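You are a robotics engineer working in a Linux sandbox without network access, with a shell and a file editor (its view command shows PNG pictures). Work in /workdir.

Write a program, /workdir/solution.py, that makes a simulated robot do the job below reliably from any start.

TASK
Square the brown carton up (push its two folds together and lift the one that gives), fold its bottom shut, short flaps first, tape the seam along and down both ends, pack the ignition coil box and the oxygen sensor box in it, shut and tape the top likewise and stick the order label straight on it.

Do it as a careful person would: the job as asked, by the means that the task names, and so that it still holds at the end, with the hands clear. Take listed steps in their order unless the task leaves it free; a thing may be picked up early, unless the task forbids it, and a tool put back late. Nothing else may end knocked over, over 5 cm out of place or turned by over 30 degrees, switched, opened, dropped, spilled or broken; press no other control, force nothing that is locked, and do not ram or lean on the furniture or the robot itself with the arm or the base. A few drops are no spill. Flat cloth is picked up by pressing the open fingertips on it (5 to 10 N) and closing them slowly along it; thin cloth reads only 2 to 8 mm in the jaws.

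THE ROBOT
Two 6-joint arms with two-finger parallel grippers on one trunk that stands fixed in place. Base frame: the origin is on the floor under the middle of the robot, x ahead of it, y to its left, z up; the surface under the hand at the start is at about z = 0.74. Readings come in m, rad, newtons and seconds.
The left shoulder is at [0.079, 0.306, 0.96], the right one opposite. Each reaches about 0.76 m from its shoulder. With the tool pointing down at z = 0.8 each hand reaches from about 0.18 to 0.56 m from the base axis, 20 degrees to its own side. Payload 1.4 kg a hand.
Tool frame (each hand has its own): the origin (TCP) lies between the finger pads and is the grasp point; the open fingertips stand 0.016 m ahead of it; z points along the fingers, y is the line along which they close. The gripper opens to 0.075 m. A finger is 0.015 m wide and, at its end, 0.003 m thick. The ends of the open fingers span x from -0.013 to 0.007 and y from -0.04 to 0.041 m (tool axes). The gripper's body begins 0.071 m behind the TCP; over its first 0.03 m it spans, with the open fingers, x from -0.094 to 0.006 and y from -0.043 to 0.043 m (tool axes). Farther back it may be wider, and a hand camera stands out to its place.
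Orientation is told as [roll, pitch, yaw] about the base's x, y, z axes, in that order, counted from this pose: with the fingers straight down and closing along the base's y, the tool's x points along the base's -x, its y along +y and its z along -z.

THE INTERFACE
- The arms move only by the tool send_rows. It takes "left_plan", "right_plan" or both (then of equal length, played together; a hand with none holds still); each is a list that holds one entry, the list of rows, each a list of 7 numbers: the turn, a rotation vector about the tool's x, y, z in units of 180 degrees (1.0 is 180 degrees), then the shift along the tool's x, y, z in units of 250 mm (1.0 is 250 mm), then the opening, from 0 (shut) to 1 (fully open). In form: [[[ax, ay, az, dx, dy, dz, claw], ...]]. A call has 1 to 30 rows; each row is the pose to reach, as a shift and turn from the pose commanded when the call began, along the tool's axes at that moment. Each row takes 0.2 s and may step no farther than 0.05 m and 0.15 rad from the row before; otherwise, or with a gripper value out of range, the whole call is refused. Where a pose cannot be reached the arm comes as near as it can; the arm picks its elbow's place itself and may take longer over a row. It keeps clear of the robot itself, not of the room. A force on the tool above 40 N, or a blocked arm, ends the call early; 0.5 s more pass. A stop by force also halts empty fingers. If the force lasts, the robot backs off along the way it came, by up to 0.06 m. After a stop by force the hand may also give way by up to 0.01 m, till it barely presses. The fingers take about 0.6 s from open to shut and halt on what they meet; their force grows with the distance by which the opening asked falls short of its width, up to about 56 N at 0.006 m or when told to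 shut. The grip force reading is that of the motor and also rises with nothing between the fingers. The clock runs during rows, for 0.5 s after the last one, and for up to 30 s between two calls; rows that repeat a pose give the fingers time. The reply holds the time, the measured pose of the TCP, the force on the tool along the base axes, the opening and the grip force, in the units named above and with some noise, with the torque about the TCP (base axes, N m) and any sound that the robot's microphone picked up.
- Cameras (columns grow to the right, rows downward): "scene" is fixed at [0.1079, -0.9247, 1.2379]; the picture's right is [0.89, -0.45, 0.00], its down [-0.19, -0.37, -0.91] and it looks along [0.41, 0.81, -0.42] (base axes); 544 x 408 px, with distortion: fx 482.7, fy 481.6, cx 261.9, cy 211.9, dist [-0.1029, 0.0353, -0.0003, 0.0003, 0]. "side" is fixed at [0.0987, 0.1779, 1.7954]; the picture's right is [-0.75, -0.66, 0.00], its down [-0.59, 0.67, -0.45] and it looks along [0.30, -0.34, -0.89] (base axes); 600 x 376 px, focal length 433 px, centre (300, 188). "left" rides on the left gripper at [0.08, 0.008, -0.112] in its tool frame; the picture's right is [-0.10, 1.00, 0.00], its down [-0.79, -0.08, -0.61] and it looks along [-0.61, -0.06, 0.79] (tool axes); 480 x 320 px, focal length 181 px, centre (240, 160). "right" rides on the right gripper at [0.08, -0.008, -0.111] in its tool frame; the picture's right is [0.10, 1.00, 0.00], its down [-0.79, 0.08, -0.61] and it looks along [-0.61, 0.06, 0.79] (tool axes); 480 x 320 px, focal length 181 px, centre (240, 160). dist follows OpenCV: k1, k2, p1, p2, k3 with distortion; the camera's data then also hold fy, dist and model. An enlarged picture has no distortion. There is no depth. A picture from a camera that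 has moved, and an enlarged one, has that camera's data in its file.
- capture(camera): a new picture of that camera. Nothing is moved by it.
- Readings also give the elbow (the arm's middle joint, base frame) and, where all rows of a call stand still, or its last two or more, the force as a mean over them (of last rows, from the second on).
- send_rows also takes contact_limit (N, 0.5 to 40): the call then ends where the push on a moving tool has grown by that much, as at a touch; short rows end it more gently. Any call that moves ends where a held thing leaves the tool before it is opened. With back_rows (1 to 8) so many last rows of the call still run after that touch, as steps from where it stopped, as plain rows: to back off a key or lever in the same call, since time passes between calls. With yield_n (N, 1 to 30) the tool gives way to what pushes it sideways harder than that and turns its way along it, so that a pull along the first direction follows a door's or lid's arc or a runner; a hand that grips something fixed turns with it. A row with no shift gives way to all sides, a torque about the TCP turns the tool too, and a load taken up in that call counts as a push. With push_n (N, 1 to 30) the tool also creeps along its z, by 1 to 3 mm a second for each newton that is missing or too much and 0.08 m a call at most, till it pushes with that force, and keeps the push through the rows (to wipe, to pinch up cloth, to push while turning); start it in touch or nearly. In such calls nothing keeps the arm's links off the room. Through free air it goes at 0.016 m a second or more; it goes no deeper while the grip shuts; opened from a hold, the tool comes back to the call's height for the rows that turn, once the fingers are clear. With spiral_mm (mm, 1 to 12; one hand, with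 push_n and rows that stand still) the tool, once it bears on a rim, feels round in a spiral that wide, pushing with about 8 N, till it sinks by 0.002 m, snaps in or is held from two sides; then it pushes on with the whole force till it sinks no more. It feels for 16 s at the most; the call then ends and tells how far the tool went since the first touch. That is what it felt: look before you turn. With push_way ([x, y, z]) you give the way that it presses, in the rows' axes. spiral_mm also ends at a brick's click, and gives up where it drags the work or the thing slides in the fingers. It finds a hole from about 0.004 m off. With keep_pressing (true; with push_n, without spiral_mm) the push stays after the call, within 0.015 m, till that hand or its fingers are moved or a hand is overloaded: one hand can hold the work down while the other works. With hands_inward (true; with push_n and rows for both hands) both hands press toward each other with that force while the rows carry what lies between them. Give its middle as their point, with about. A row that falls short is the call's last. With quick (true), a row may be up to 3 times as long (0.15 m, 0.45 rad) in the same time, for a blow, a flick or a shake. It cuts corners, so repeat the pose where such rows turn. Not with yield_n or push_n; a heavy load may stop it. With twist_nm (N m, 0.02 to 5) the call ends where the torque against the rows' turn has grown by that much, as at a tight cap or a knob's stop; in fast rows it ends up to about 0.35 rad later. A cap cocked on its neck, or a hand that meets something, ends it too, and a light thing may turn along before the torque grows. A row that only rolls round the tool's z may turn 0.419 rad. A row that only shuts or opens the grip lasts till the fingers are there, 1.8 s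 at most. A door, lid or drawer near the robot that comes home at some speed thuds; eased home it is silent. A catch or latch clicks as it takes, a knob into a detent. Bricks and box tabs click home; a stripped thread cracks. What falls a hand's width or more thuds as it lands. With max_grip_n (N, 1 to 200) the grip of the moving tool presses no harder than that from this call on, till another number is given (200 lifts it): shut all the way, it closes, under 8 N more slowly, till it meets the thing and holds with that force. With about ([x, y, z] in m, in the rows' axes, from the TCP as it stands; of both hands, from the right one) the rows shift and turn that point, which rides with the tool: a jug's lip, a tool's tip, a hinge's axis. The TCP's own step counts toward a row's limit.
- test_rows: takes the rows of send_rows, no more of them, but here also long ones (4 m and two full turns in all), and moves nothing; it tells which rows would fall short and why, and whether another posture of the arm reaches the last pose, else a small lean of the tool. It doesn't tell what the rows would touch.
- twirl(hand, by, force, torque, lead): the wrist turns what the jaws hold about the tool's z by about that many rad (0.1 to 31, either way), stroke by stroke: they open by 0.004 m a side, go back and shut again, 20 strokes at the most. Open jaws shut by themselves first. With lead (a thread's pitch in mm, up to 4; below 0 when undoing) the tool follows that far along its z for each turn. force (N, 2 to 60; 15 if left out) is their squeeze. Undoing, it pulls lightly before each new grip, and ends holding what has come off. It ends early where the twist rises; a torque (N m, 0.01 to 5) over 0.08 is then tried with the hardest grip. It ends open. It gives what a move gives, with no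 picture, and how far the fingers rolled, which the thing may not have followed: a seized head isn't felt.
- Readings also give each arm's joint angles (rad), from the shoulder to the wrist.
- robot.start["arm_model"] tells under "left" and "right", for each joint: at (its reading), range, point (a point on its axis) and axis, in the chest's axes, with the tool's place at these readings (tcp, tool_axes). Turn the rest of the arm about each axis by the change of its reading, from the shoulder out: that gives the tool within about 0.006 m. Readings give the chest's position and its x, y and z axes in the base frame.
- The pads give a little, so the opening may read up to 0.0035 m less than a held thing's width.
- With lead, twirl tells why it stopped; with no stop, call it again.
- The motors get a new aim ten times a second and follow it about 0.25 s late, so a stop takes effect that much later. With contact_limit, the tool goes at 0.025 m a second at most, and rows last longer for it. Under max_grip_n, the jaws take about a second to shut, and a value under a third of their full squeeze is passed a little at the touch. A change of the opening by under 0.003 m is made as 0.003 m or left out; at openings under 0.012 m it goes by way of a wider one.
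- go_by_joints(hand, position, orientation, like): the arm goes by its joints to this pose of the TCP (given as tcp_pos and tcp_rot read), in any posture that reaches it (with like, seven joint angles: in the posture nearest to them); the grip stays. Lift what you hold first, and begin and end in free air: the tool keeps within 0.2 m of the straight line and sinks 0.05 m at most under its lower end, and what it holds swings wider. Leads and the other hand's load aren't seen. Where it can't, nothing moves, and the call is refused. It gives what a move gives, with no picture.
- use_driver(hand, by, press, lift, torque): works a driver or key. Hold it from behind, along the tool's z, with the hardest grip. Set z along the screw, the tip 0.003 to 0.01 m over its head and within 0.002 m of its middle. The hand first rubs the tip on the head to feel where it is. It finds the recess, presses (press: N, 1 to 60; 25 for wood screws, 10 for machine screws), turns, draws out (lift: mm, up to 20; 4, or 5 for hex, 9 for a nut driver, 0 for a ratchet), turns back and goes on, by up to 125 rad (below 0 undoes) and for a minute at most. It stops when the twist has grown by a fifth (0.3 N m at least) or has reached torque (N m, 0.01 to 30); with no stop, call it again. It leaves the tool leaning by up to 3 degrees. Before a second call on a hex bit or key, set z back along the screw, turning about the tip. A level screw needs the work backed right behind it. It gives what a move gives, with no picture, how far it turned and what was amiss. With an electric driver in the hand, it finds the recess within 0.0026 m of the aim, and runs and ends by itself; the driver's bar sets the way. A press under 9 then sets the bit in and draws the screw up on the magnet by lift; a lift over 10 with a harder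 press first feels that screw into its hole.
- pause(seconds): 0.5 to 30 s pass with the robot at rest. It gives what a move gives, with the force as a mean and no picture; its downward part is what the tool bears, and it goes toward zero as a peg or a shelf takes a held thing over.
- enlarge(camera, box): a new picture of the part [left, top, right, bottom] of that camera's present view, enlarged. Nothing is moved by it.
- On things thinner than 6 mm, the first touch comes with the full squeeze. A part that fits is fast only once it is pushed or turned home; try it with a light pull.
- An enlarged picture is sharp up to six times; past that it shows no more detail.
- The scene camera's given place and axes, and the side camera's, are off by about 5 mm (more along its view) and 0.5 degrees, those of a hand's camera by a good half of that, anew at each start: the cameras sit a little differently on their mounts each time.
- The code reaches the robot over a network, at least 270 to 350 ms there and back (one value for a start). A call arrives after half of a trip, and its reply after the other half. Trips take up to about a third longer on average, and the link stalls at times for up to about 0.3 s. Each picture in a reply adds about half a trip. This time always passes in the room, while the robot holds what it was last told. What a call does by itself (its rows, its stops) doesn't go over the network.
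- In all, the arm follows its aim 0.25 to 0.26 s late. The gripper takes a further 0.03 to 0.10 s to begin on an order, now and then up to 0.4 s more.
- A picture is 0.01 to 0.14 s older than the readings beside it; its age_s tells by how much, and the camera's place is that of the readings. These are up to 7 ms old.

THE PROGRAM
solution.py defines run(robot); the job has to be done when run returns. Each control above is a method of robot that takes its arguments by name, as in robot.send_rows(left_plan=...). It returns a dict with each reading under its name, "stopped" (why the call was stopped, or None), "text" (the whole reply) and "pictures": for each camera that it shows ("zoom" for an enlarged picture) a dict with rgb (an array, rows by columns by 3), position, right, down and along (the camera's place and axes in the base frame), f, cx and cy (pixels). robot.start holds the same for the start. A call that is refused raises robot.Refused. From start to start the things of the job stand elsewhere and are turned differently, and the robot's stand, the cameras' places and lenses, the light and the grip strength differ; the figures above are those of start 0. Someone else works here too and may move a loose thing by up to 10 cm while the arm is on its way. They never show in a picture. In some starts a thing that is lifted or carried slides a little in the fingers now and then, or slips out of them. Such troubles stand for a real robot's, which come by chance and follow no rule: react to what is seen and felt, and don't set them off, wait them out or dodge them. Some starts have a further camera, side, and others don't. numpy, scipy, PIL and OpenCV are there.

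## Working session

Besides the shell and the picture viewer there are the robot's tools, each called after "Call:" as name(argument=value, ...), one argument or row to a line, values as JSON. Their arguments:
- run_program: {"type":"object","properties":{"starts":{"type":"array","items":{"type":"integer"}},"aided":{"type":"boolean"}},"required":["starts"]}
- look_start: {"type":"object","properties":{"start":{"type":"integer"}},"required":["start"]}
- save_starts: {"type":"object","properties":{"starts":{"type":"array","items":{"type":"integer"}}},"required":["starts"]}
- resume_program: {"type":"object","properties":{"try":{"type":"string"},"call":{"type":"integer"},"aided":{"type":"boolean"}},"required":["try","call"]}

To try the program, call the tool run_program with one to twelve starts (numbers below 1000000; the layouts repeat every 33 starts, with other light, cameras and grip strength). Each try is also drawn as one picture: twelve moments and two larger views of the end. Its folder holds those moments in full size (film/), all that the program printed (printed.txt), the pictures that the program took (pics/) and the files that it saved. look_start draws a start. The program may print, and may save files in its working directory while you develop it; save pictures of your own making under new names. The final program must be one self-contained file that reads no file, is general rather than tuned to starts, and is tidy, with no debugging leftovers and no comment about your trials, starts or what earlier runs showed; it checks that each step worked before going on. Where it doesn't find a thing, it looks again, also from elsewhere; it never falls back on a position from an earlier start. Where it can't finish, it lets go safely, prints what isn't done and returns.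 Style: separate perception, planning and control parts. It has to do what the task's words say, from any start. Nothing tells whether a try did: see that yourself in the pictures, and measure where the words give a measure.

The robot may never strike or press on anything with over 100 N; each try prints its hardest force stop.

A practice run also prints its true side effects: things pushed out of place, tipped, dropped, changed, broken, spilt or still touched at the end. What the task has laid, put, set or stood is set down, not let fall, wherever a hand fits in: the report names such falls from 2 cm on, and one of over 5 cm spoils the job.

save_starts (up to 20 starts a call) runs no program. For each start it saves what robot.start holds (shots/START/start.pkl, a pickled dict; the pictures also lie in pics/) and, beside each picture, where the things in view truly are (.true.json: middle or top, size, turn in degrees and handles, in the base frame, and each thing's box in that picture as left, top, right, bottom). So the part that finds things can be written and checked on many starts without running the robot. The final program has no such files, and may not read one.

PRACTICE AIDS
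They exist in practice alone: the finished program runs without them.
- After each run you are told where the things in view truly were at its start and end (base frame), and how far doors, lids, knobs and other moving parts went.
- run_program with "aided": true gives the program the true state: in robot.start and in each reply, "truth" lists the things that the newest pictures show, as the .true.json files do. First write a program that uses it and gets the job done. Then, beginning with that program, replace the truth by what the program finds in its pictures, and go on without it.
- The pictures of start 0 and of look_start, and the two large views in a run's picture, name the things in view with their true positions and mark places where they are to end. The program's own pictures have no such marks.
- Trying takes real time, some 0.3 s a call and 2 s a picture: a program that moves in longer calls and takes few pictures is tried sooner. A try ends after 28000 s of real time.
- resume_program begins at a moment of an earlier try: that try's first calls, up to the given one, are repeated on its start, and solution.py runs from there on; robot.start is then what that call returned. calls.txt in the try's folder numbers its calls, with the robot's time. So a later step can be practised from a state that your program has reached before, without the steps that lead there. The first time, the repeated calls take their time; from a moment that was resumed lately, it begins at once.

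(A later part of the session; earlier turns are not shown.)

Call:
run_program(
  starts=[132,135,141,145,156,157,159,161,163,164,150,148],
  aided=true,
)

```text
start 132: the program ran to its end; ended at 1528 s after 618 calls; force stops 0; side effects: none; picture: runs/071_start132/film.png
truly, at the start (base frame, m): ignition coil box middle [0.303, 0.005, 0.762], turned -84.0 degrees; brown carton inside top [0.355, -0.275, 0.818], turned -51.0 degrees; oxygen sensor box middle [0.483, 0.004, 0.76], turned -116.0 degrees; order label middle [0.647, 0.011, 0.815], turned -74.0 degrees; brown carton left bottom flap middle [0.305, -0.277, 0.748], turned to 0.0 degrees (shut 90.0, open 0.0); brown carton front bottom flap middle [0.321, -0.303, 0.742], turned to 0.0 degrees (shut 90.0, open 0.0); brown carton left wall middle [0.371, -0.224, 0.748], turned to 2.0 degrees (shut 90.0, open 0.0); brown carton back bottom flap middle [0.415, -0.42, 0.751], turned to 0.0 degrees (shut 90.0, open 0.0); brown carton back wall middle [0.484, -0.364, 0.751], turned to 178.0 degrees (shut 90.0, open 0.0); brown carton left top flap middle [0.437, -0.171, 0.748], turned to 0.0 degrees (shut 90.0, open 0.0); brown carton front top flap middle [0.459, -0.191, 0.742], turned to 0.0 degrees (shut 90.0, open 0.0); brown carton right bottom flap middle [0.437, -0.441, 0.744], turned to -0.0 degrees (shut 90.0, open 0.0); brown carton back top flap middle [0.553, -0.308, 0.751], turned to 0.0 degrees (shut 90.0, open 0.0); scrap tray middle [0.605, 0.637, 0.755], turned -89.0 degrees
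truly, at the end (base frame, m): brown carton middle [0.472, -0.054, 0.792], turned -40.0 degrees; order label middle [0.396, -0.141, 0.845], turned -127.0 degrees; brown carton back top flap middle [0.399, -0.144, 0.843], turned to 90.2 degrees (shut 90.0, open 0.0); brown carton back wall middle [0.374, -0.173, 0.792], turned to 90.8 degrees (shut 90.0, open 0.0); brown carton right top flap middle [0.475, -0.158, 0.839], turned to 89.9 degrees (shut 90.0, open 0.0); brown carton left top flap middle [0.371, -0.069, 0.839], turned to 89.9 degrees (shut 90.0, open 0.0); brown carton front top flap middle [0.447, -0.084, 0.843], turned to 90.2 degrees (shut 90.0, open 0.0); brown carton right wall middle [0.504, -0.183, 0.792], turned to 89.2 degrees (shut 90.0, open 0.0); brown carton left wall middle [0.341, -0.045, 0.792], turned to 89.2 degrees (shut 90.0, open 0.0)
truly, parts that move: brown carton left bottom flap turns from 90 (shut) to 0 (open) degrees: 0 at the start, 0 to 132.9 on the way, 89.7 at the end; brown carton front bottom flap turns from 90 (shut) to 0 (open) degrees: 0 at the start, 0 to 90.3 on the way, 90 at the end; brown carton left wall turns from 90 (shut) to 0 (open) degrees: 2 at the start, 2 to 135 on the way, 89.2 at the end; brown carton back bottom flap turns from 90 (shut) to 0 (open) degrees: 0 at the start, -11 to 90.3 on the way, 90 at the end; brown carton back wall turns from 90 (shut) to 0 (open) degrees: 178 at the start, 45 to 178 on the way, 90.8 at the end; brown carton left top flap turns from 90 (shut) to 0 (open) degrees: 0 at the start, 0 to 126.3 on the way, 89.9 at the end; brown carton front top flap turns from 90 (shut) to 0 (open) degrees: 0 at the start, -10.6 to 90.3 on the way, 90.2 at the end; brown carton right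 bottom flap turns from 90 (shut) to 0 (open) degrees: -0 at the start, -0 to 134.5 on the way, 89.7 at the end

start 135: the program ran to its end; ended at 1180 s after 472 calls; force stops 0; side effects: none; picture: runs/071_start135/film.png
truly, at the start (base frame, m): ignition coil box middle [0.389, 0.324, 0.762], turned 121.0 degrees; brown carton inside top [0.468, 0.01, 0.818], turned -96.0 degrees; oxygen sensor box middle [0.353, 0.149, 0.76], turned 93.0 degrees; order label middle [0.514, 0.231, 0.815], turned -89.0 degrees; brown carton back bottom flap middle [0.409, -0.135, 0.751], turned to 0.0 degrees (shut 90.0, open 0.0); brown carton right bottom flap middle [0.41, -0.165, 0.744], turned to -0.0 degrees (shut 90.0, open 0.0); brown carton front bottom flap middle [0.424, 0.014, 0.742], turned to 0.0 degrees (shut 90.0, open 0.0); brown carton left bottom flap middle [0.431, 0.044, 0.748], turned to 0.0 degrees (shut 90.0, open 0.0); brown carton back wall middle [0.497, -0.144, 0.751], turned to 178.0 degrees (shut 90.0, open 0.0); brown carton right wall middle [0.495, -0.174, 0.744], turned to 2.0 degrees (shut 90.0, open 0.0); label feeder middle [0.547, 0.232, 0.777], turned -89.0 degrees; brown carton left wall middle [0.515, 0.035, 0.748], turned to 2.0 degrees (shut 90.0, open 0.0); brown carton back top flap middle [0.586, -0.153, 0.751], turned to 0.0 degrees (shut 90.0, open 0.0); brown carton right top flap middle [0.579, -0.182, 0.744], turned to -0.0 degrees (shut 90.0, open 0.0); brown carton front top flap middle [0.601, -0.003, 0.742], turned to 0.0 degrees (shut 90.0, open 0.0); brown carton left top flap middle [0.6, 0.027, 0.748], turned to 0.0 degrees (shut 90.0, open 0.0)
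truly, at the end (base frame, m): brown carton middle [0.466, -0.052, 0.792], turned -40.0 degrees; order label middle [0.39, -0.142, 0.845], turned -129.0 degrees; brown carton back top flap middle [0.393, -0.142, 0.843], turned to 90.2 degrees (shut 90.0, open 0.0); brown carton back wall middle [0.369, -0.171, 0.792], turned to 90.7 degrees (shut 90.0, open 0.0); brown carton right top flap middle [0.47, -0.155, 0.839], turned to 89.9 degrees (shut 90.0, open 0.0); brown carton left top flap middle [0.365, -0.067, 0.839], turned to 89.9 degrees (shut 90.0, open 0.0); brown carton front top flap middle [0.441, -0.081, 0.843], turned to 90.2 degrees (shut 90.0, open 0.0); brown carton right wall middle [0.5, -0.18, 0.792], turned to 89.3 degrees (shut 90.0, open 0.0); brown carton left wall middle [0.335, -0.043, 0.792], turned to 89.3 degrees (shut 90.0, open 0.0); label feeder middle [0.547, 0.232, 0.777], turned -89.0 degrees; red tape gun middle [0.531, -0.53, 0.769], turned 9.0 degrees
truly, parts that move: brown carton back bottom flap turns from 90 (shut) to 0 (open) degrees: 0 at the start, -11.2 to 90.3 on the way, 90 at the end; brown carton right bottom flap turns from 90 (shut) to 0 (open) degrees: -0 at the start, -0 to 134.5 on the way, 89.7 at the end; brown carton front bottom flap turns from 90 (shut) to 0 (open) degrees: 0 at the start, -0.1 to 90.3 on the way, 90 at the end; brown carton left bottom flap turns from 90 (shut) to 0 (open) degrees: 0 at the start, 0 to 133.3 on the way, 89.7 at the end; brown carton back wall turns from 90 (shut) to 0 (open) degrees: 178 at the start, 45 to 178 on the way, 90.7 at the end; brown carton right wall turns from 90 (shut) to 0 (open) degrees: 2 at the start, 2 to 135 on the way, 89.3 at the end; brown carton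 left wall turns from 90 (shut) to 0 (open) degrees: 2 at the start, 2 to 135 on the way, 89.3 at the end; brown carton back top flap turns from 90 (shut) to 0 (open) degrees: 0 at the start, 0 to 90.3 on the way, 90.2 at the end

start 141: the program ran to its end; ended at 1207 s after 455 calls; force stops 0; side effects: none; picture: runs/071_start141/film.png
truly, at the start (base frame, m): brown carton middle [0.462, -0.289, 0.742], turned -115.0 degrees; ignition coil box middle [0.348, 0.017, 0.762], turned 74.0 degrees; brown carton inside top [0.421, -0.271, 0.818], turned -115.0 degrees; oxygen sensor box middle [0.471, 0.015, 0.76], turned 106.0 degrees; order label middle [0.607, 0.012, 0.815], turned -60.0 degrees; brown carton back bottom flap middle [0.318, -0.388, 0.751], turned to 0.0 degrees (shut 90.0, open 0.0); brown carton front bottom flap middle [0.381, -0.252, 0.742], turned to 0.0 degrees (shut 90.0, open 0.0); brown carton left bottom flap middle [0.397, -0.226, 0.748], turned to 0.0 degrees (shut 90.0, open 0.0); brown carton back wall middle [0.399, -0.425, 0.751], turned to 178.0 degrees (shut 90.0, open 0.0); brown carton left wall middle [0.474, -0.262, 0.748], turned to 2.0 degrees (shut 90.0, open 0.0); brown carton back top flap middle [0.48, -0.462, 0.751], turned to 0.0 degrees (shut 90.0, open 0.0); brown carton front top flap middle [0.542, -0.326, 0.742], turned to 0.0 degrees (shut 90.0, open 0.0); brown carton left top flap middle [0.551, -0.297, 0.748], turned to 0.0 degrees (shut 90.0, open 0.0); red tape gun middle [0.494, -0.578, 0.769], turned -13.0 degrees
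truly, at the end (base frame, m): brown carton middle [0.461, -0.058, 0.792], turned -40.0 degrees; order label middle [0.388, -0.144, 0.845], turned -125.0 degrees; brown carton back top flap middle [0.388, -0.147, 0.843], turned to 90.3 degrees (shut 90.0, open 0.0); brown carton back wall middle [0.364, -0.176, 0.792], turned to 91.0 degrees (shut 90.0, open 0.0); brown carton right top flap middle [0.464, -0.162, 0.839], turned to 90.0 degrees (shut 90.0, open 0.0); brown carton left top flap middle [0.36, -0.072, 0.839], turned to 89.9 degrees (shut 90.0, open 0.0); brown carton front top flap middle [0.437, -0.087, 0.843], turned to 90.2 degrees (shut 90.0, open 0.0); brown carton right wall middle [0.494, -0.186, 0.792], turned to 89.0 degrees (shut 90.0, open 0.0); brown carton left wall middle [0.331, -0.048, 0.792], turned to 89.0 degrees (shut 90.0, open 0.0); red tape gun middle [0.492, -0.574, 0.769], turned -13.0 degrees
truly, parts that move: brown carton back bottom flap turns from 90 (shut) to 0 (open) degrees: 0 at the start, -11.1 to 90.3 on the way, 90 at the end; brown carton front bottom flap turns from 90 (shut) to 0 (open) degrees: 0 at the start, 0 to 90.3 on the way, 90 at the end; brown carton left bottom flap turns from 90 (shut) to 0 (open) degrees: 0 at the start, 0 to 135.8 on the way, 89.7 at the end; brown carton back wall turns from 90 (shut) to 0 (open) degrees: 178 at the start, 45 to 178 on the way, 91 at the end; brown carton left wall turns from 90 (shut) to 0 (open) degrees: 2 at the start, 2 to 135 on the way, 89 at the end; brown carton back top flap turns from 90 (shut) to 0 (open) degrees: 0 at the start, -0.2 to 90.3 on the way, 90.3 at the end; brown carton front top flap turns from 90 (shut) to 0 (open) degrees: 0 at the start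, -11.5 to 90.3 on the way, 90.2 at the end; brown carton left top flap turns from 90 (shut) to 0 (open) degrees: 0 at the start, -0.8 to 127 on the way, 89.9 at the end

start 145: the program ran to its end; ended at 1132 s after 500 calls; force stops 0; side effects: none; picture: runs/071_start145/film.png
truly, at the start (base frame, m): brown carton middle [0.407, -0.147, 0.742], turned -106.0 degrees; ignition coil box middle [0.535, 0.071, 0.762], turned -91.0 degrees; brown carton inside top [0.364, -0.134, 0.818], turned -106.0 degrees; oxygen sensor box middle [0.316, 0.153, 0.76], turned 83.0 degrees; order label middle [0.425, 0.237, 0.815], turned -83.0 degrees; brown carton left bottom flap middle [0.334, -0.094, 0.748], turned to 0.0 degrees (shut 90.0, open 0.0); brown carton front bottom flap middle [0.322, -0.122, 0.742], turned to 0.0 degrees (shut 90.0, open 0.0); label feeder middle [0.458, 0.241, 0.777], turned -83.0 degrees; brown carton back bottom flap middle [0.28, -0.266, 0.751], turned to 0.0 degrees (shut 90.0, open 0.0); brown carton left wall middle [0.416, -0.118, 0.748], turned to 2.0 degrees (shut 90.0, open 0.0); brown carton back wall middle [0.365, -0.291, 0.751], turned to 178.0 degrees (shut 90.0, open 0.0); brown carton left top flap middle [0.497, -0.142, 0.748], turned to 0.0 degrees (shut 90.0, open 0.0); brown carton front top flap middle [0.492, -0.172, 0.742], turned to 0.0 degrees (shut 90.0, open 0.0); brown carton back top flap middle [0.45, -0.316, 0.751], turned to 0.0 degrees (shut 90.0, open 0.0); red tape gun middle [0.473, -0.476, 0.769], turned -15.0 degrees
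truly, at the end (base frame, m): brown carton middle [0.494, -0.21, 0.792], turned -78.0 degrees; ignition coil box middle [0.625, 0.484, 0.762], turned -32.0 degrees; brown carton inside top [0.419, -0.226, 0.748], turned -78.0 degrees; oxygen sensor box middle [0.467, -0.233, 0.767], turned -78.0 degrees; order label middle [0.425, 0.237, 0.815], turned -83.0 degrees; label feeder middle [0.458, 0.241, 0.777], turned -83.0 degrees; brown carton right top flap middle [0.441, -0.331, 0.877], turned to -0.0 degrees (shut 90.0, open 0.0); red tape gun middle [0.496, -0.609, 0.769], turned 24.0 degrees; brown carton right wall middle [0.441, -0.331, 0.792], turned to 89.4 degrees (shut 90.0, open 0.0); brown carton left top flap middle [0.396, -0.123, 0.877], turned to 1.1 degrees (shut 90.0, open 0.0); brown carton back top flap middle [0.344, -0.244, 0.881], turned to 1.1 degrees (shut 90.0, open 0.0); brown carton front top flap middle [0.493, -0.21, 0.881], turned to 0.5 degrees (shut 90.0, open 0.0); brown carton right bottom flap middle [0.433, -0.294, 0.746], turned to 89.9 degrees (shut 90.0, open 0.0); brown carton left wall middle [0.396, -0.122, 0.792], turned to 89.4 degrees (shut 90.0, open 0.0); brown carton back wall middle [0.344, -0.244, 0.792], turned to 90.6 degrees (shut 90.0, open 0.0); brown carton back bottom flap middle [0.381, -0.236, 0.742], turned to 90.2 degrees (shut 90.0, open 0.0)
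truly, parts that move: brown carton left bottom flap turns from 90 (shut) to 0 (open) degrees: 0 at the start, 0 to 135.1 on the way, 89.9 at the end; brown carton front bottom flap turns from 90 (shut) to 0 (open) degrees: 0 at the start, -0.4 to 90.3 on the way, 90.2 at the end; brown carton back bottom flap turns from 90 (shut) to 0 (open) degrees: 0 at the start, -11.3 to 90.3 on the way, 90.2 at the end; brown carton left wall turns from 90 (shut) to 0 (open) degrees: 2 at the start, 2 to 135 on the way, 89.4 at the end; brown carton back wall turns from 90 (shut) to 0 (open) degrees: 178 at the start, 45 to 178 on the way, 90.6 at the end; brown carton left top flap turns from 90 (shut) to 0 (open) degrees: 0 at the start, 0 to 3.3 on the way, 1.1 at the end; brown carton front top flap turns from 90 (shut) to 0 (open) degrees: 0 at the start, -11.9 to 10.7 on the way, 0.5 at the end; brown carton back top flap turns from 90 (shut) to 0 (open) degrees: 0 at the start, 0 to 1.6 on the way, 1.1 at the end

start 156: the program ran to its end; ended at 1239 s after 474 calls; force stops 0; side effects: none; picture: runs/071_start156/film.png
truly, at the start (base frame, m): brown carton middle [0.464, -0.144, 0.742], turned -12.0 degrees; ignition coil box middle [0.38, 0.105, 0.762], turned -92.0 degrees; brown carton inside top [0.454, -0.188, 0.818], turned -12.0 degrees; oxygen sensor box middle [0.519, 0.093, 0.76], turned -91.0 degrees; order label middle [0.589, 0.087, 0.815], turned -92.0 degrees; brown carton left wall middle [0.434, -0.138, 0.748], turned to 2.0 degrees (shut 90.0, open 0.0); brown carton left bottom flap middle [0.416, -0.221, 0.748], turned to 0.0 degrees (shut 90.0, open 0.0); brown carton front bottom flap middle [0.445, -0.231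, 0.742], turned to 0.0 degrees (shut 90.0, open 0.0); brown carton left top flap middle [0.452, -0.055, 0.748], turned to 0.0 degrees (shut 90.0, open 0.0); brown carton front top flap middle [0.482, -0.058, 0.742], turned to 0.0 degrees (shut 90.0, open 0.0); brown carton back wall middle [0.61, -0.176, 0.751], turned to 178.0 degrees (shut 90.0, open 0.0); brown carton back bottom flap middle [0.591, -0.263, 0.751], turned to 0.0 degrees (shut 90.0, open 0.0); brown carton back top flap middle [0.629, -0.089, 0.751], turned to 0.0 degrees (shut 90.0, open 0.0); brown carton right bottom flap middle [0.622, -0.266, 0.744], turned to -0.0 degrees (shut 90.0, open 0.0); label feeder middle [0.622, 0.086, 0.777], turned -92.0 degrees
truly, at the end (base frame, m): brown carton middle [0.468, -0.054, 0.792], turned -40.0 degrees; order label middle [0.391, -0.141, 0.845], turned -130.0 degrees; brown carton back top flap middle [0.395, -0.144, 0.843], turned to 90.2 degrees (shut 90.0, open 0.0); brown carton back wall middle [0.37, -0.173, 0.792], turned to 90.4 degrees (shut 90.0, open 0.0); brown carton right top flap middle [0.472, -0.158, 0.839], turned to 89.9 degrees (shut 90.0, open 0.0); brown carton left top flap middle [0.366, -0.07, 0.839], turned to 89.9 degrees (shut 90.0, open 0.0); brown carton front top flap middle [0.443, -0.084, 0.843], turned to 90.2 degrees (shut 90.0, open 0.0); brown carton right wall middle [0.501, -0.182, 0.792], turned to 89.6 degrees (shut 90.0, open 0.0); brown carton left wall middle [0.337, -0.046, 0.792], turned to 89.6 degrees (shut 90.0, open 0.0); label feeder middle [0.622, 0.086, 0.777], turned -92.0 degrees
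truly, parts that move: brown carton left wall turns from 90 (shut) to 0 (open) degrees: 2 at the start, 2 to 135 on the way, 89.6 at the end; brown carton left bottom flap turns from 90 (shut) to 0 (open) degrees: 0 at the start, 0 to 134 on the way, 89.7 at the end; brown carton front bottom flap turns from 90 (shut) to 0 (open) degrees: 0 at the start, 0 to 90.3 on the way, 90 at the end; brown carton left top flap turns from 90 (shut) to 0 (open) degrees: 0 at the start, 0 to 126.9 on the way, 89.9 at the end; brown carton front top flap turns from 90 (shut) to 0 (open) degrees: 0 at the start, -11.1 to 90.3 on the way, 90.2 at the end; brown carton back wall turns from 90 (shut) to 0 (open) degrees: 178 at the start, 45 to 178 on the way, 90.4 at the end; brown carton back bottom flap turns from 90 (shut) to 0 (open) degrees: 0 at the start, -11.2 to 90.3 on the way, 90 at the end; brown carton back top flap turns from 90 (shut) to 0 (open) degrees: 0 at the start, -1.7 to 90.3 on the way, 90.2 at the end

start 157: the program ran to its end; ended at 1432 s after 539 calls; force stops 0; side effects: none; picture: runs/071_start157/film.png
truly, at the start (base frame, m): ignition coil box middle [0.426, 0.196, 0.762], turned 117.0 degrees; brown carton inside top [0.39, -0.227, 0.818], turned -113.0 degrees; oxygen sensor box middle [0.417, -0.031, 0.76], turned -132.0 degrees; order label middle [0.554, 0.071, 0.815], turned -126.0 degrees; brown carton left bottom flap middle [0.365, -0.183, 0.748], turned to 0.0 degrees (shut 90.0, open 0.0); brown carton front bottom flap middle [0.349, -0.21, 0.742], turned to 0.0 degrees (shut 90.0, open 0.0); brown carton left wall middle [0.443, -0.216, 0.748], turned to 2.0 degrees (shut 90.0, open 0.0); brown carton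 back bottom flap middle [0.292, -0.348, 0.751], turned to 0.0 degrees (shut 90.0, open 0.0); brown carton back wall middle [0.373, -0.382, 0.751], turned to 178.0 degrees (shut 90.0, open 0.0); brown carton left top flap middle [0.521, -0.249, 0.748], turned to 0.0 degrees (shut 90.0, open 0.0); label feeder middle [0.58, 0.052, 0.777], turned -126.0 degrees; brown carton front top flap middle [0.513, -0.278, 0.742], turned to 0.0 degrees (shut 90.0, open 0.0); brown carton back top flap middle [0.455, -0.416, 0.751], turned to 0.0 degrees (shut 90.0, open 0.0)
truly, at the end (base frame, m): brown carton middle [0.455, -0.056, 0.792], turned -40.0 degrees; order label middle [0.376, -0.143, 0.845], turned -130.0 degrees; brown carton back top flap middle [0.382, -0.146, 0.843], turned to 90.2 degrees (shut 90.0, open 0.0); brown carton back wall middle [0.358, -0.175, 0.792], turned to 90.6 degrees (shut 90.0, open 0.0); brown carton right top flap middle [0.459, -0.16, 0.839], turned to 89.9 degrees (shut 90.0, open 0.0); brown carton left top flap middle [0.354, -0.071, 0.839], turned to 89.9 degrees (shut 90.0, open 0.0); brown carton front top flap middle [0.431, -0.085, 0.843], turned to 90.2 degrees (shut 90.0, open 0.0); brown carton right wall middle [0.488, -0.184, 0.792], turned to 89.4 degrees (shut 90.0, open 0.0); brown carton left wall middle [0.325, -0.047, 0.792], turned to 89.4 degrees (shut 90.0, open 0.0); label feeder middle [0.58, 0.052, 0.777], turned -126.0 degrees
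truly, parts that move: brown carton left bottom flap turns from 90 (shut) to 0 (open) degrees: 0 at the start, 0 to 135.7 on the way, 89.7 at the end; brown carton front bottom flap turns from 90 (shut) to 0 (open) degrees: 0 at the start, 0 to 90.3 on the way, 90 at the end; brown carton left wall turns from 90 (shut) to 0 (open) degrees: 2 at the start, 2 to 135 on the way, 89.4 at the end; brown carton back bottom flap turns from 90 (shut) to 0 (open) degrees: 0 at the start, -11.3 to 90.3 on the way, 90 at the end; brown carton back wall turns from 90 (shut) to 0 (open) degrees: 178 at the start, 45 to 178 on the way, 90.6 at the end; brown carton left top flap turns from 90 (shut) to 0 (open) degrees: 0 at the start, 0 to 127.2 on the way, 89.9 at the end; brown carton front top flap turns from 90 (shut) to 0 (open) degrees: 0 at the start, -12.2 to 90.3 on the way, 90.2 at the end; brown carton back top flap turns from 90 (shut) to 0 (open) degrees: 0 at the start, 0 to 90.3 on the way, 90.2 at the end

start 159: the program ran to its end; ended at 1256 s after 488 calls; force stops 0; side effects: none; picture: runs/071_start159/film.png
truly, at the start (base frame, m): brown carton middle [0.401, -0.164, 0.742], turned -106.0 degrees; ignition coil box middle [0.32, 0.115, 0.762], turned -111.0 degrees; brown carton inside top [0.358, -0.152, 0.818], turned -106.0 degrees; oxygen sensor box middle [0.524, 0.067, 0.76], turned -163.0 degrees; order label middle [0.451, 0.217, 0.815], turned -96.0 degrees; brown carton left bottom flap middle [0.327, -0.112, 0.748], turned to 0.0 degrees (shut 90.0, open 0.0); brown carton left wall middle [0.409, -0.135, 0.748], turned to 2.0 degrees (shut 90.0, open 0.0); brown carton front bottom flap middle [0.315, -0.14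, 0.742], turned to 0.0 degrees (shut 90.0, open 0.0); brown carton back wall middle [0.361, -0.308, 0.751], turned to 178.0 degrees (shut 90.0, open 0.0); brown carton back bottom flap middle [0.275, -0.284, 0.751], turned to 0.0 degrees (shut 90.0, open 0.0); brown carton left top flap middle [0.491, -0.157, 0.748], turned to 0.0 degrees (shut 90.0, open 0.0); brown carton front top flap middle [0.487, -0.187, 0.742], turned to 0.0 degrees (shut 90.0, open 0.0); brown carton right bottom flap middle [0.271, -0.314, 0.744], turned to -0.0 degrees (shut 90.0, open 0.0); label feeder middle [0.484, 0.214, 0.777], turned -96.0 degrees; brown carton back top flap middle [0.446, -0.332, 0.751], turned to 0.0 degrees (shut 90.0, open 0.0); red tape gun middle [0.428, -0.518, 0.769], turned 18.0 degrees
truly, at the end (base frame, m): brown carton middle [0.516, -0.051, 0.792], turned -58.0 degrees; order label middle [0.414, -0.111, 0.845], turned -148.0 degrees; brown carton back top flap middle [0.418, -0.113, 0.843], turned to 90.2 degrees (shut 90.0, open 0.0); brown carton right top flap middle [0.486, -0.151, 0.839], turned to 89.9 degrees (shut 90.0, open 0.0); brown carton back wall middle [0.386, -0.133, 0.792], turned to 90.8 degrees (shut 90.0, open 0.0); brown carton left top flap middle [0.415, -0.033, 0.839], turned to 89.9 degrees (shut 90.0, open 0.0); brown carton right wall middle [0.507, -0.183, 0.792], turned to 89.2 degrees (shut 90.0, open 0.0); brown carton front top flap middle [0.483, -0.071, 0.843], turned to 90.2 degrees (shut 90.0, open 0.0); brown carton left wall middle [0.395, -0.001, 0.792], turned to 89.2 degrees (shut 90.0, open 0.0); red tape gun middle [0.425, -0.518, 0.769], turned 17.0 degrees; brown carton back bottom flap middle [0.418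, -0.113, 0.742], turned to 90.0 degrees (shut 90.0, open 0.0); label feeder middle [0.484, 0.214, 0.777], turned -96.0 degrees; brown carton front bottom flap middle [0.483, -0.071, 0.742], turned to 90.0 degrees (shut 90.0, open 0.0)
truly, parts that move: brown carton left bottom flap turns from 90 (shut) to 0 (open) degrees: 0 at the start, 0 to 135.1 on the way, 89.7 at the end; brown carton left wall turns from 90 (shut) to 0 (open) degrees: 2 at the start, 2 to 135 on the way, 89.2 at the end; brown carton front bottom flap turns from 90 (shut) to 0 (open) degrees: 0 at the start, -0.6 to 90.3 on the way, 90 at the end; brown carton back wall turns from 90 (shut) to 0 (open) degrees: 178 at the start, 45 to 178 on the way, 90.8 at the end; brown carton back bottom flap turns from 90 (shut) to 0 (open) degrees: 0 at the start, -11.4 to 90.3 on the way, 90 at the end; brown carton left top flap turns from 90 (shut) to 0 (open) degrees: 0 at the start, 0 to 127 on the way, 89.9 at the end; brown carton front top flap turns from 90 (shut) to 0 (open) degrees: 0 at the start, -11.8 to 90.3 on the way, 90.2 at the end; brown carton right bottom flap turns from 90 (shut) to 0 (open) degrees: -0 at the start, -0 to 135 on the way, 89.7 at the end

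start 161: the program ran to its end; ended at 446 s after 259 calls; force stops 0; side effects: none; picture: runs/071_start161/film.png
truly, at the start (base frame, m): brown carton middle [0.502, -0.283, 0.742], turned -89.0 degrees; ignition coil box middle [0.361, -0.031, 0.762], turned 23.0 degrees; brown carton inside top [0.458, -0.284, 0.818], turned -89.0 degrees; oxygen sensor box middle [0.598, -0.014, 0.76], turned -169.0 degrees; order label middle [0.459, 0.135, 0.815], turned -99.0 degrees; brown carton left bottom flap middle [0.417, -0.254, 0.748], turned to 0.0 degrees (shut 90.0, open 0.0); brown carton front bottom flap middle [0.414, -0.284, 0.742], turned to 0.0 degrees (shut 90.0, open 0.0); brown carton back bottom flap middle [0.416, -0.434, 0.751], turned to 0.0 degrees (shut 90.0, open 0.0); brown carton left wall middle [0.502, -0.253, 0.748], turned to 2.0 degrees (shut 90.0, open 0.0); brown carton right bottom flap middle [0.42, -0.464, 0.744], turned to -0.0 degrees (shut 90.0, open 0.0); brown carton back wall middle [0.504, -0.433, 0.751], turned to 178.0 degrees (shut 90.0, open 0.0); brown carton right wall middle [0.505, -0.463, 0.744], turned to 2.0 degrees (shut 90.0, open 0.0); label feeder middle [0.491, 0.13, 0.777], turned -99.0 degrees; brown carton left top flap middle [0.587, -0.252, 0.748], turned to 0.0 degrees (shut 90.0, open 0.0); brown carton front top flap middle [0.591, -0.282, 0.742], turned to 0.0 degrees (shut 90.0, open 0.0); brown carton back top flap middle [0.593, -0.432, 0.751], turned to 0.0 degrees (shut 90.0, open 0.0)
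truly, at the end (base frame, m): brown carton middle [0.431, -0.169, 0.742], turned -89.0 degrees; ignition coil box middle [0.335, 0.175, 0.762], turned 74.0 degrees; brown carton inside top [0.387, -0.17, 0.818], turned -89.0 degrees; oxygen sensor box middle [0.614, 0.018, 0.76], turned 178.0 degrees; order label middle [0.459, 0.135, 0.815], turned -99.0 degrees; brown carton right bottom flap middle [0.351, -0.351, 0.744], turned to -0.0 degrees (shut 90.0, open 0.0); brown carton back bottom flap middle [0.346, -0.321, 0.751], turned to 0.0 degrees (shut 90.0, open 0.0); brown carton right wall middle [0.436, -0.349, 0.744], turned to 2.0 degrees (shut 90.0, open 0.0); brown carton back wall middle [0.435, -0.319, 0.751], turned to 178.0 degrees (shut 90.0, open 0.0); brown carton left bottom flap middle [0.346, -0.141, 0.748], turned to 0.0 degrees (shut 90.0, open 0.0); label feeder middle [0.491, 0.13, 0.777], turned -99.0 degrees; brown carton left wall middle [0.431, -0.139, 0.748], turned to 2.0 degrees (shut 90.0, open 0.0); red tape gun middle [0.45, -0.653, 0.769], turned 25.0 degrees; brown carton right top flap middle [0.521, -0.347, 0.744], turned to -0.0 degrees (shut 90.0, open 0.0); brown carton front bottom flap middle [0.342, -0.171, 0.742], turned to 0.0 degrees (shut 90.0, open 0.0); brown carton back top flap middle [0.524, -0.316, 0.751], turned to 0.0 degrees (shut 90.0, open 0.0)
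truly, parts that move: brown carton left bottom flap turns from 90 (shut) to 0 (open) degrees: 0 at the start, 0 to 0 on the way, 0 at the end; brown carton front bottom flap turns from 90 (shut) to 0 (open) degrees: 0 at the start, 0 to 0 on the way, 0 at the end; brown carton back bottom flap turns from 90 (shut) to 0 (open) degrees: 0 at the start, 0 to 0 on the way, 0 at the end; brown carton left wall turns from 90 (shut) to 0 (open) degrees: 2 at the start, 2 to 2 on the way, 2 at the end; brown carton right bottom flap turns from 90 (shut) to 0 (open) degrees: -0 at the start, -0 to -0 on the way, -0 at the end; brown carton back wall turns from 90 (shut) to 0 (open) degrees: 178 at the start, 178 to 178 on the way, 178 at the end; brown carton right wall turns from 90 (shut) to 0 (open) degrees: 2 at the start, 2 to 2 on the way, 2 at the end; brown carton left top flap turns from 90 (shut) to 0 (open) degrees: 0 at the start, 0 to 0 on the way, 0 at the end

start 163: the program ran to its end; ended at 1965 s after 801 calls; force stops 1, the hardest at 40 N; side effects: none; picture: runs/071_start163/film.png
truly, at the start (base frame, m): brown carton middle [0.469, -0.257, 0.742], turned -105.0 degrees; ignition coil box middle [0.403, 0.085, 0.762], turned -75.0 degrees; brown carton inside top [0.426, -0.246, 0.818], turned -105.0 degrees; oxygen sensor box middle [0.387, -0.081, 0.76], turned -4.0 degrees; order label middle [0.524, 0.162, 0.815], turned -62.0 degrees; brown carton left bottom flap middle [0.395, -0.206, 0.748], turned to 0.0 degrees (shut 90.0, open 0.0); brown carton front bottom flap middle [0.384, -0.234, 0.742], turned to 0.0 degrees (shut 90.0, open 0.0); brown carton left wall middle [0.477, -0.228, 0.748], turned to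 2.0 degrees (shut 90.0, open 0.0); brown carton back bottom flap middle [0.345, -0.379, 0.751], turned to 0.0 degrees (shut 90.0, open 0.0); brown carton right bottom flap middle [0.341, -0.409, 0.744], turned to -0.0 degrees (shut 90.0, open 0.0); brown carton back wall middle [0.431, -0.402, 0.751], turned to 178.0 degrees (shut 90.0, open 0.0); brown carton left top flap middle [0.559, -0.249, 0.748], turned to 0.0 degrees (shut 90.0, open 0.0); brown carton right wall middle [0.424, -0.431, 0.744], turned to 2.0 degrees (shut 90.0, open 0.0); brown carton front top flap middle [0.555, -0.279, 0.742], turned to 0.0 degrees (shut 90.0, open 0.0); brown carton back top flap middle [0.517, -0.424, 0.751], turned to 0.0 degrees (shut 90.0, open 0.0); brown carton right top flap middle [0.506, -0.453, 0.744], turned to -0.0 degrees (shut 90.0, open 0.0)
truly, at the end (base frame, m): brown carton middle [0.456, -0.047, 0.792], turned -39.0 degrees; order label middle [0.381, -0.135, 0.845], turned -126.0 degrees; brown carton back top flap middle [0.385, -0.138, 0.843], turned to 90.2 degrees (shut 90.0, open 0.0); brown carton back wall middle [0.361, -0.168, 0.792], turned to 90.9 degrees (shut 90.0, open 0.0); brown carton right top flap middle [0.461, -0.151, 0.839], turned to 89.9 degrees (shut 90.0, open 0.0); brown carton left top flap middle [0.355, -0.064, 0.839], turned to 89.9 degrees (shut 90.0, open 0.0); brown carton front top flap middle [0.432, -0.077, 0.843], turned to 90.2 degrees (shut 90.0, open 0.0); brown carton right wall middle [0.491, -0.175, 0.792], turned to 89.1 degrees (shut 90.0, open 0.0); brown carton left wall middle [0.325, -0.04, 0.792], turned to 89.1 degrees (shut 90.0, open 0.0); label feeder middle [0.553, 0.177, 0.777], turned -62.0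 degrees
truly, parts that move: brown carton left bottom flap turns from 90 (shut) to 0 (open) degrees: 0 at the start, 0 to 134 on the way, 89.7 at the end; brown carton front bottom flap turns from 90 (shut) to 0 (open) degrees: 0 at the start, 0 to 90.3 on the way, 90 at the end; brown carton left wall turns from 90 (shut) to 0 (open) degrees: 2 at the start, 2 to 135 on the way, 89.1 at the end; brown carton back bottom flap turns from 90 (shut) to 0 (open) degrees: 0 at the start, -11.6 to 90.3 on the way, 90 at the end; brown carton right bottom flap turns from 90 (shut) to 0 (open) degrees: -0 at the start, -0 to 132.9 on the way, 89.7 at the end; brown carton back wall turns from 90 (shut) to 0 (open) degrees: 178 at the start, 45 to 178 on the way, 90.9 at the end; brown carton left top flap turns from 90 (shut) to 0 (open) degrees: 0 at the start, 0 to 127 on the way, 89.9 at the end; brown carton right wall turns from 90 (shut) to 0 (open) degrees: 2 at the start, 2 to 135 on the way, 89.1 at the end

start 164: the program ran to its end; ended at 1161 s after 452 calls; force stops 0; side effects: none; picture: runs/071_start164/film.png
truly, at the start (base frame, m): brown carton middle [0.514, -0.093, 0.742], turned -114.0 degrees; ignition coil box middle [0.428, 0.263, 0.762], turned -26.0 degrees; brown carton inside top [0.473, -0.075, 0.818], turned -114.0 degrees; oxygen sensor box middle [0.444, 0.103, 0.76], turned 0.0 degrees; order label middle [0.592, 0.268, 0.815], turned -114.0 degrees; brown carton back bottom flap middle [0.372, -0.194, 0.751], turned to 0.0 degrees (shut 90.0, open 0.0); brown carton right bottom flap middle [0.364, -0.223, 0.744], turned to -0.0 degrees (shut 90.0, open 0.0); brown carton front bottom flap middle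 [0.432, -0.057, 0.742], turned to 0.0 degrees (shut 90.0, open 0.0); brown carton left bottom flap middle [0.448, -0.031, 0.748], turned to 0.0 degrees (shut 90.0, open 0.0); brown carton back wall middle [0.453, -0.23, 0.751], turned to 178.0 degrees (shut 90.0, open 0.0); brown carton left wall middle [0.526, -0.065, 0.748], turned to 2.0 degrees (shut 90.0, open 0.0); label feeder middle [0.622, 0.254, 0.777], turned -114.0 degrees; brown carton back top flap middle [0.535, -0.266, 0.751], turned to 0.0 degrees (shut 90.0, open 0.0); brown carton front top flap middle [0.595, -0.128, 0.742], turned to 0.0 degrees (shut 90.0, open 0.0); brown carton left top flap middle [0.604, -0.099, 0.748], turned to 0.0 degrees (shut 90.0, open 0.0)
truly, at the end (base frame, m): brown carton middle [0.463, -0.056, 0.792], turned -40.0 degrees; order label middle [0.383, -0.144, 0.845], turned -130.0 degrees; brown carton back top flap middle [0.39, -0.146, 0.843], turned to 90.2 degrees (shut 90.0, open 0.0); brown carton back wall middle [0.365, -0.175, 0.792], turned to 90.9 degrees (shut 90.0, open 0.0); brown carton right top flap middle [0.466, -0.16, 0.839], turned to 89.9 degrees (shut 90.0, open 0.0); brown carton left top flap middle [0.362, -0.071, 0.839], turned to 89.9 degrees (shut 90.0, open 0.0); brown carton front top flap middle [0.438, -0.085, 0.843], turned to 90.2 degrees (shut 90.0, open 0.0); brown carton right wall middle [0.495, -0.185, 0.792], turned to 89.1 degrees (shut 90.0, open 0.0); brown carton left wall middle [0.332, -0.047, 0.792], turned to 89.1 degrees (shut 90.0, open 0.0); brown carton front bottom flap middle [0.438, -0.085, 0.742], turned to 90.0 degrees (shut 90.0, open 0.0); red tape gun middle [0.519, -0.502, 0.769], turned -14.0 degrees
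truly, parts that move: brown carton back bottom flap turns from 90 (shut) to 0 (open) degrees: 0 at the start, -11 to 90.3 on the way, 90 at the end; brown carton right bottom flap turns from 90 (shut) to 0 (open) degrees: -0 at the start, -0 to 135.8 on the way, 89.7 at the end; brown carton front bottom flap turns from 90 (shut) to 0 (open) degrees: 0 at the start, -0.3 to 90.3 on the way, 90 at the end; brown carton left bottom flap turns from 90 (shut) to 0 (open) degrees: 0 at the start, 0 to 136.1 on the way, 89.7 at the end; brown carton back wall turns from 90 (shut) to 0 (open) degrees: 178 at the start, 45 to 178 on the way, 90.9 at the end; brown carton left wall turns from 90 (shut) to 0 (open) degrees: 2 at the start, 2 to 135 on the way, 89.1 at the end; brown carton back top flap turns from 90 (shut) to 0 (open) degrees: 0 at the start, -0.7 to 90.3 on the way, 90.2 at the end; brown carton front top flap turns from 90 (shut) to 0 (open) degrees: 0 at the start, -11.7 to 90.3 on the way, 90.2 at the end

start 150: the program ran to its end; ended at 1150 s after 445 calls; force stops 0; side effects: none; picture: runs/071_start150/film.png
truly, at the start (base frame, m): brown carton middle [0.314, -0.073, 0.742], turned -62.0 degrees; ignition coil box middle [0.495, 0.073, 0.762], turned -155.0 degrees; brown carton inside top [0.275, -0.094, 0.818], turned -62.0 degrees; oxygen sensor box middle [0.328, 0.149, 0.76], turned 57.0 degrees; order label middle [0.474, 0.268, 0.815], turned -71.0 degrees; brown carton left wall middle [0.3, -0.047, 0.748], turned to 2.0 degrees (shut 90.0, open 0.0); brown carton front bottom flap middle [0.236, -0.115, 0.742], turned to 0.0 degrees (shut 90.0, open 0.0); brown carton left bottom flap middle [0.225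, -0.086, 0.748], turned to 0.0 degrees (shut 90.0, open 0.0); brown carton back wall middle [0.384, -0.206, 0.751], turned to 178.0 degrees (shut 90.0, open 0.0); brown carton back bottom flap middle [0.306, -0.247, 0.751], turned to 0.0 degrees (shut 90.0, open 0.0); brown carton front top flap middle [0.393, -0.032, 0.742], turned to 0.0 degrees (shut 90.0, open 0.0); brown carton left top flap middle [0.376, -0.007, 0.748], turned to 0.0 degrees (shut 90.0, open 0.0); brown carton right wall middle [0.398, -0.233, 0.744], turned to 2.0 degrees (shut 90.0, open 0.0); brown carton right bottom flap middle [0.323, -0.272, 0.744], turned to -0.0 degrees (shut 90.0, open 0.0); brown carton back top flap middle [0.463, -0.165, 0.751], turned to 0.0 degrees (shut 90.0, open 0.0); brown carton right top flap middle [0.473, -0.193, 0.744], turned to -0.0 degrees (shut 90.0, open 0.0)
truly, at the end (base frame, m): brown carton middle [0.467, -0.051, 0.792], turned -40.0 degrees; order label middle [0.393, -0.134, 0.845], turned -129.0 degrees; brown carton back top flap middle [0.396, -0.142, 0.843], turned to 90.2 degrees (shut 90.0, open 0.0); brown carton back wall middle [0.371, -0.171, 0.792], turned to 91.1 degrees (shut 90.0, open 0.0); brown carton right top flap middle [0.472, -0.155, 0.839], turned to 89.9 degrees (shut 90.0, open 0.0); brown carton left top flap middle [0.367, -0.067, 0.839], turned to 89.9 degrees (shut 90.0, open 0.0); brown carton front top flap middle [0.443, -0.081, 0.843], turned to 90.2 degrees (shut 90.0, open 0.0); brown carton right wall middle [0.502, -0.179, 0.792], turned to 88.9 degrees (shut 90.0, open 0.0); brown carton left wall middle [0.337, -0.043, 0.792], turned to 88.9 degrees (shut 90.0, open 0.0); label feeder middle [0.506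, 0.279, 0.777], turned -71.0 degrees; red tape gun middle [0.524, -0.519, 0.769], turned -5.0 degrees
truly, parts that move: brown carton left wall turns from 90 (shut) to 0 (open) degrees: 2 at the start, 2 to 135 on the way, 88.9 at the end; brown carton front bottom flap turns from 90 (shut) to 0 (open) degrees: 0 at the start, 0 to 90.3 on the way, 90 at the end; brown carton left bottom flap turns from 90 (shut) to 0 (open) degrees: 0 at the start, 0 to 134.7 on the way, 89.7 at the end; brown carton back wall turns from 90 (shut) to 0 (open) degrees: 178 at the start, 45 to 178 on the way, 91.1 at the end; brown carton back bottom flap turns from 90 (shut) to 0 (open) degrees: 0 at the start, -10.3 to 90.3 on the way, 90 at the end; brown carton front top flap turns from 90 (shut) to 0 (open) degrees: 0 at the start, -9.7 to 90.3 on the way, 90.2 at the end; brown carton left top flap turns from 90 (shut) to 0 (open) degrees: 0 at the start, 0 to 127 on the way, 89.9 at the end; brown carton right wall turns from 90 (shut) to 0 (open) degrees: 2 at the start, 2 to 135 on the way, 88.9 at the end

start 148: the program ran to its end; ended at 1277 s after 485 calls; force stops 1, the hardest at 40 N; side effects: none; picture: runs/071_start148/film.png
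truly, at the start (base frame, m): brown carton middle [0.437, -0.099, 0.742], turned -83.0 degrees; ignition coil box middle [0.459, 0.223, 0.762], turned 170.0 degrees; brown carton inside top [0.393, -0.105, 0.818], turned -83.0 degrees; oxygen sensor box middle [0.396, 0.09, 0.76], turned -17.0 degrees; order label middle [0.669, 0.137, 0.815], turned -66.0 degrees; brown carton left bottom flap middle [0.349, -0.079, 0.748], turned to 0.0 degrees (shut 90.0, open 0.0); brown carton front bottom flap middle [0.349, -0.11, 0.742], turned to 0.0 degrees (shut 90.0, open 0.0); brown carton left wall middle [0.433, -0.07, 0.748], turned to 2.0 degrees (shut 90.0, open 0.0); brown carton back bottom flap middle [0.366, -0.258, 0.751], turned to 0.0 degrees (shut 90.0, open 0.0); brown carton right bottom flap middle [0.373, -0.288, 0.744], turned to -0.0 degrees (shut 90.0, open 0.0); brown carton back wall middle [0.454, -0.248, 0.751], turned to 178.0 degrees (shut 90.0, open 0.0); brown carton left top flap middle [0.518, -0.06, 0.748], turned to 0.0 degrees (shut 90.0, open 0.0); brown carton front top flap middle [0.525, -0.089, 0.742], turned to 0.0 degrees (shut 90.0, open 0.0); brown carton right wall middle [0.457, -0.278, 0.744], turned to 2.0 degrees (shut 90.0, open 0.0); brown carton back top flap middle [0.542, -0.238, 0.751], turned to 0.0 degrees (shut 90.0, open 0.0); brown carton right top flap middle [0.542, -0.269, 0.744], turned to -0.0 degrees (shut 90.0, open 0.0)
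truly, at the end (base frame, m): brown carton middle [0.463, -0.053, 0.792], turned -40.0 degrees; order label middle [0.385, -0.14, 0.845], turned -129.0 degrees; brown carton back top flap middle [0.391, -0.143, 0.843], turned to 90.2 degrees (shut 90.0, open 0.0); brown carton back wall middle [0.366, -0.172, 0.792], turned to 90.8 degrees (shut 90.0, open 0.0); brown carton right top flap middle [0.468, -0.157, 0.839], turned to 89.9 degrees (shut 90.0, open 0.0); brown carton left top flap middle [0.362, -0.068, 0.839], turned to 89.9 degrees (shut 90.0, open 0.0); brown carton front top flap middle [0.439, -0.082, 0.843], turned to 90.2 degrees (shut 90.0, open 0.0); brown carton right wall middle [0.497, -0.181, 0.792], turned to 89.2 degrees (shut 90.0, open 0.0); brown carton back bottom flap middle [0.391, -0.143, 0.742], turned to 90.0 degrees (shut 90.0, open 0.0); brown carton left wall middle [0.333, -0.044, 0.792], turned to 89.2 degrees (shut 90.0, open 0.0); red tape gun middle [0.44, -0.579, 0.769], turned -26.0 degrees
truly, parts that move: brown carton left bottom flap turns from 90 (shut) to 0 (open) degrees: 0 at the start, 0 to 136 on the way, 89.7 at the end; brown carton front bottom flap turns from 90 (shut) to 0 (open) degrees: 0 at the start, -0.1 to 90.3 on the way, 90 at the end; brown carton left wall turns from 90 (shut) to 0 (open) degrees: 2 at the start, 2 to 135 on the way, 89.2 at the end; brown carton back bottom flap turns from 90 (shut) to 0 (open) degrees: 0 at the start, -10.6 to 90.3 on the way, 90 at the end; brown carton right bottom flap turns from 90 (shut) to 0 (open) degrees: -0 at the start, -0 to 133.9 on the way, 89.7 at the end; brown carton back wall turns from 90 (shut) to 0 (open) degrees: 178 at the start, 45 to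 178 on the way, 90.8 at the end; brown carton left top flap turns from 90 (shut) to 0 (open) degrees: 0 at the start, 0 to 126.3 on the way, 89.9 at the end; brown carton front top flap turns from 90 (shut) to 0 (open) degrees: 0 at the start, -11.2 to 90.3 on the way, 90.2 at the end
```

```bash
cd /workdir; for d in runs/071_*; do echo "== $d $(grep STEP $d/log.txt | tail -1)"; grep -h "PRINT\|GAVE\|FAILED\|REFUSED" $d/log.txt | cut -c1-190; grep -h TAPE $d/log.txt | cut -c1-100; done
```

```text
== runs/071_start132 STEP 23 end t=1528 call=618 real=3276
PRINT Trying to tape the bottom: stopped in row 17 (right hand): the held thing left the tool; the commanded pose is now the measured one [('tape', 2127), ('travel', 1681), ('travel', 1639),
PRINT Trying to tape the bottom: the tape gun is not in the jaws [('tape', 2118), ('right_gun', 1928), ('carry', 1843), ('take', 1817)]
PRINT Trying to tape the bottom: the tape gun is not in the jaws [('tape', 2118), ('right_gun', 1928), ('carry', 1843), ('take', 1817)]
  TAPE 32 35 39 55 51 51 50 50 48 47 46 46 48 49 52 61 60 59
  TAPE 43 37 36 53 45 44 44 45 43 45 45 47 47 47 49 52 49 46
== runs/071_start135 STEP 23 end t=1180 call=472 real=2657
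PRINT Trying to pack the second box: something holds the right hand back [('pack', 2210), ('take', 1817), ('seize', 1809), ('go', 1677)]
  TAPE 36 32 33 48 45 45 44 42 40 38 37 37 38 39 42 58 55 54
  TAPE 38 38 40 44 38 36 34 31 30 28 28 28 30 33 37 46 44 43
== runs/071_start141 STEP 23 end t=1207 call=455 real=2702
  TAPE 34 32 37 52 52 52 52 51 50 49 48 48 47 46 47 56 55 55
  TAPE 42 40 38 52 52 52 51 51 50 49 49 47 47 45 46 52 49 48
== runs/071_start145 STEP 14 pack the second box t=661 call=261 real=1459
PRINT Trying to pack the second box: something holds the left hand back [('pack', 2208), ('carry', 1843), ('take', 1817), ('seize', 1809)]
PRINT Trying to pack the second box: stopped in row 10 (left hand): the held thing left the tool; the commanded pose is now the measured one [('pack', 2208), ('carry', 1844), ('put', 1827), 
PRINT Trying to pack the second box: the ignition coil box is not to be seen [('pack', 2208), ('carry', 1843), ('take', 1817), ('seize', 1807)]
PRINT Trying to pack the second box: the ignition coil box is not to be seen [('pack', 2208), ('carry', 1843), ('take', 1817), ('seize', 1807)]
PRINT Trying to pack the second box: the ignition coil box is not to be seen [('pack', 2208), ('carry', 1843), ('take', 1817), ('seize', 1807)]
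PRINT Trying to pack the second box: the ignition coil box is not to be seen [('pack', 2208), ('carry', 1843), ('take', 1817), ('seize', 1807)]
PRINT Trying to pack the second box: the ignition coil box is not to be seen [('pack', 2208), ('carry', 1843), ('take', 1817), ('seize', 1807)]
GAVE UP
  TAPE 32 33 36 57 55 54 51 48 44 43 41 42 43 46 49 69 69 68
== runs/071_start148 STEP 23 end t=1277 call=485 real=2773
PRINT Trying to pack the second box: stopped in row 4 (left hand): the held thing left the tool; the commanded pose is now the measured one [('pack', 2208), ('carry', 1844), ('put', 1827), (
PRINT Trying to pack the second box: stopped in row 6 (right hand): the force on the tool passed its limit at 40 N (the readings are from after the stop); the commanded pose is now the measu
  TAPE 34 35 39 50 49 47 46 44 43 41 41 41 43 44 47 60 58 59
  TAPE 36 35 35 50 47 45 45 44 41 40 38 35 36 39 42 53 53 49
== runs/071_start150 STEP 23 end t=1150 call=445 real=2637
  TAPE 35 38 43 55 53 52 51 50 49 48 47 48 50 52 53 61 59 57
  TAPE 37 33 33 53 49 49 48 48 47 46 47 48 49 50 51 52 50 48
== runs/071_start156 STEP 23 end t=1239 call=474 real=2764
  TAPE 37 32 36 54 51 51 49 47 44 43 41 42 43 44 48 59 57 57
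  TAPE 39 40 39 50 46 44 42 41 40 39 38 39 41 42 45 52 52 48
== runs/071_start157 STEP 23 end t=1432 call=539 real=3109
PRINT Trying to tape the bottom: stopped in row 14 (right hand): the held thing left the tool; the commanded pose is now the measured one [('tape', 2148), ('put', 1827), ('travel', 1681), ('
PRINT Trying to pack the first box: something holds the right hand back [('pack', 2210), ('take', 1817), ('seize', 1809), ('go', 1677)]
PRINT Trying to put the gun back: stopped in row 6 (right hand): the held thing left the tool; the commanded pose is now the measured one [('return_gun', 1937), ('carry', 1844), ('put', 1827
  TAPE 45 46 50 47 46 47 46 46 44 44 43 42 43 43 44 57 56 56
  TAPE 45 49 53 46 41 39 37 36 35 34 34 35 35 37 40 54 53 50
== runs/071_start159 STEP 23 end t=1256 call=488 real=2765
PRINT Trying to lay the label on: an arm fell short of its aim [('lay_label', 2258), ('go', 1675), ('move', 1618), ('play', 2370)]
  TAPE 37 33 34 54 52 51 50 49 47 46 46 47 47 48 50 64 63 61
  TAPE 33 35 37 55 54 56 56 53 49 45 43 43 43 43 47 69 66 64
== runs/071_start161 STEP 4 square the carton up t=128 call=63 real=265
PRINT Trying to square the carton up: a pose is out of the right hand's reach [('square_up', 1983), ('move', 1618), ('play', 2370), ('play', 1595)]
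PRINT Trying to square the carton up: a pose is out of the right hand's reach [('square_up', 1983), ('move', 1618), ('play', 2370), ('play', 1595)]
PRINT Trying to square the carton up: a pose is out of the right hand's reach [('square_up', 1983), ('move', 1618), ('play', 2370), ('play', 1595)]
PRINT Trying to square the carton up: a pose is out of the right hand's reach [('square_up', 1983), ('move', 1618), ('play', 2370), ('play', 1595)]
PRINT Trying to square the carton up: a pose is out of the right hand's reach [('square_up', 1983), ('move', 1618), ('play', 2370), ('play', 1595)]
PRINT Trying to square the carton up: a pose is out of the right hand's reach [('square_up', 1983), ('move', 1618), ('play', 2370), ('play', 1595)]
PRINT Trying to square the carton up: a pose is out of the right hand's reach [('square_up', 1983), ('move', 1618), ('play', 2370), ('play', 1595)]
GAVE UP
== runs/071_start163 STEP 23 end t=1965 call=801 real=3938
PRINT Trying to tape the bottom: stopped in row 5 (right hand): the held thing left the tool; the commanded pose is now the measured one [('tape', 2126), ('take', 1819), ('go', 1675), ('move
PRINT Trying to tape the bottom: stopped in row 6 (right hand): the held thing left the tool; the commanded pose is now the measured one [('tape', 2127), ('travel', 1681), ('travel', 1639), 
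PRINT Trying to pack the first box: stopped in row 6 (left hand): the force on the tool passed its limit at 40 N (the readings are from after the stop); the commanded pose is now the measure
PRINT Trying to tape the top: stopped in row 22 (right hand): the held thing left the tool; the commanded pose is now the measured one [('tape', 2127), ('travel', 1681), ('travel', 1639), ('
PRINT Trying to tape the top: the tape gun is not in the jaws [('tape', 2118), ('right_gun', 1928), ('carry', 1843), ('take', 1817)]
PRINT Trying to tape the top: the tape gun does not lie on its plate [('tape', 2118), ('right_gun', 1929)]
PRINT Trying to tape the top: the tape gun has moved [('tape', 2118), ('right_gun', 1926), ('topple_gun', 1909), ('slide', 1864)]
  TAPE 34 33 35 43 44 46 46 47 46 46 44 45 44 46 49 60 56 58
  TAPE 39 37 38 44 41 40 40 40 39 40 41 42 44 46 45 52 50 nan
== runs/071_start164 STEP 23 end t=1160 call=452 real=2595
PRINT Trying to pack the second box: something holds the left hand back [('pack', 2208), ('carry', 1843), ('take', 1817), ('seize', 1809)]
  TAPE 23 23 24 54 52 52 51 52 52 53 51 48 45 44 47 66 64 63
  TAPE 34 29 28 54 55 56 57 57 55 52 50 46 44 44 45 68 67 65
```

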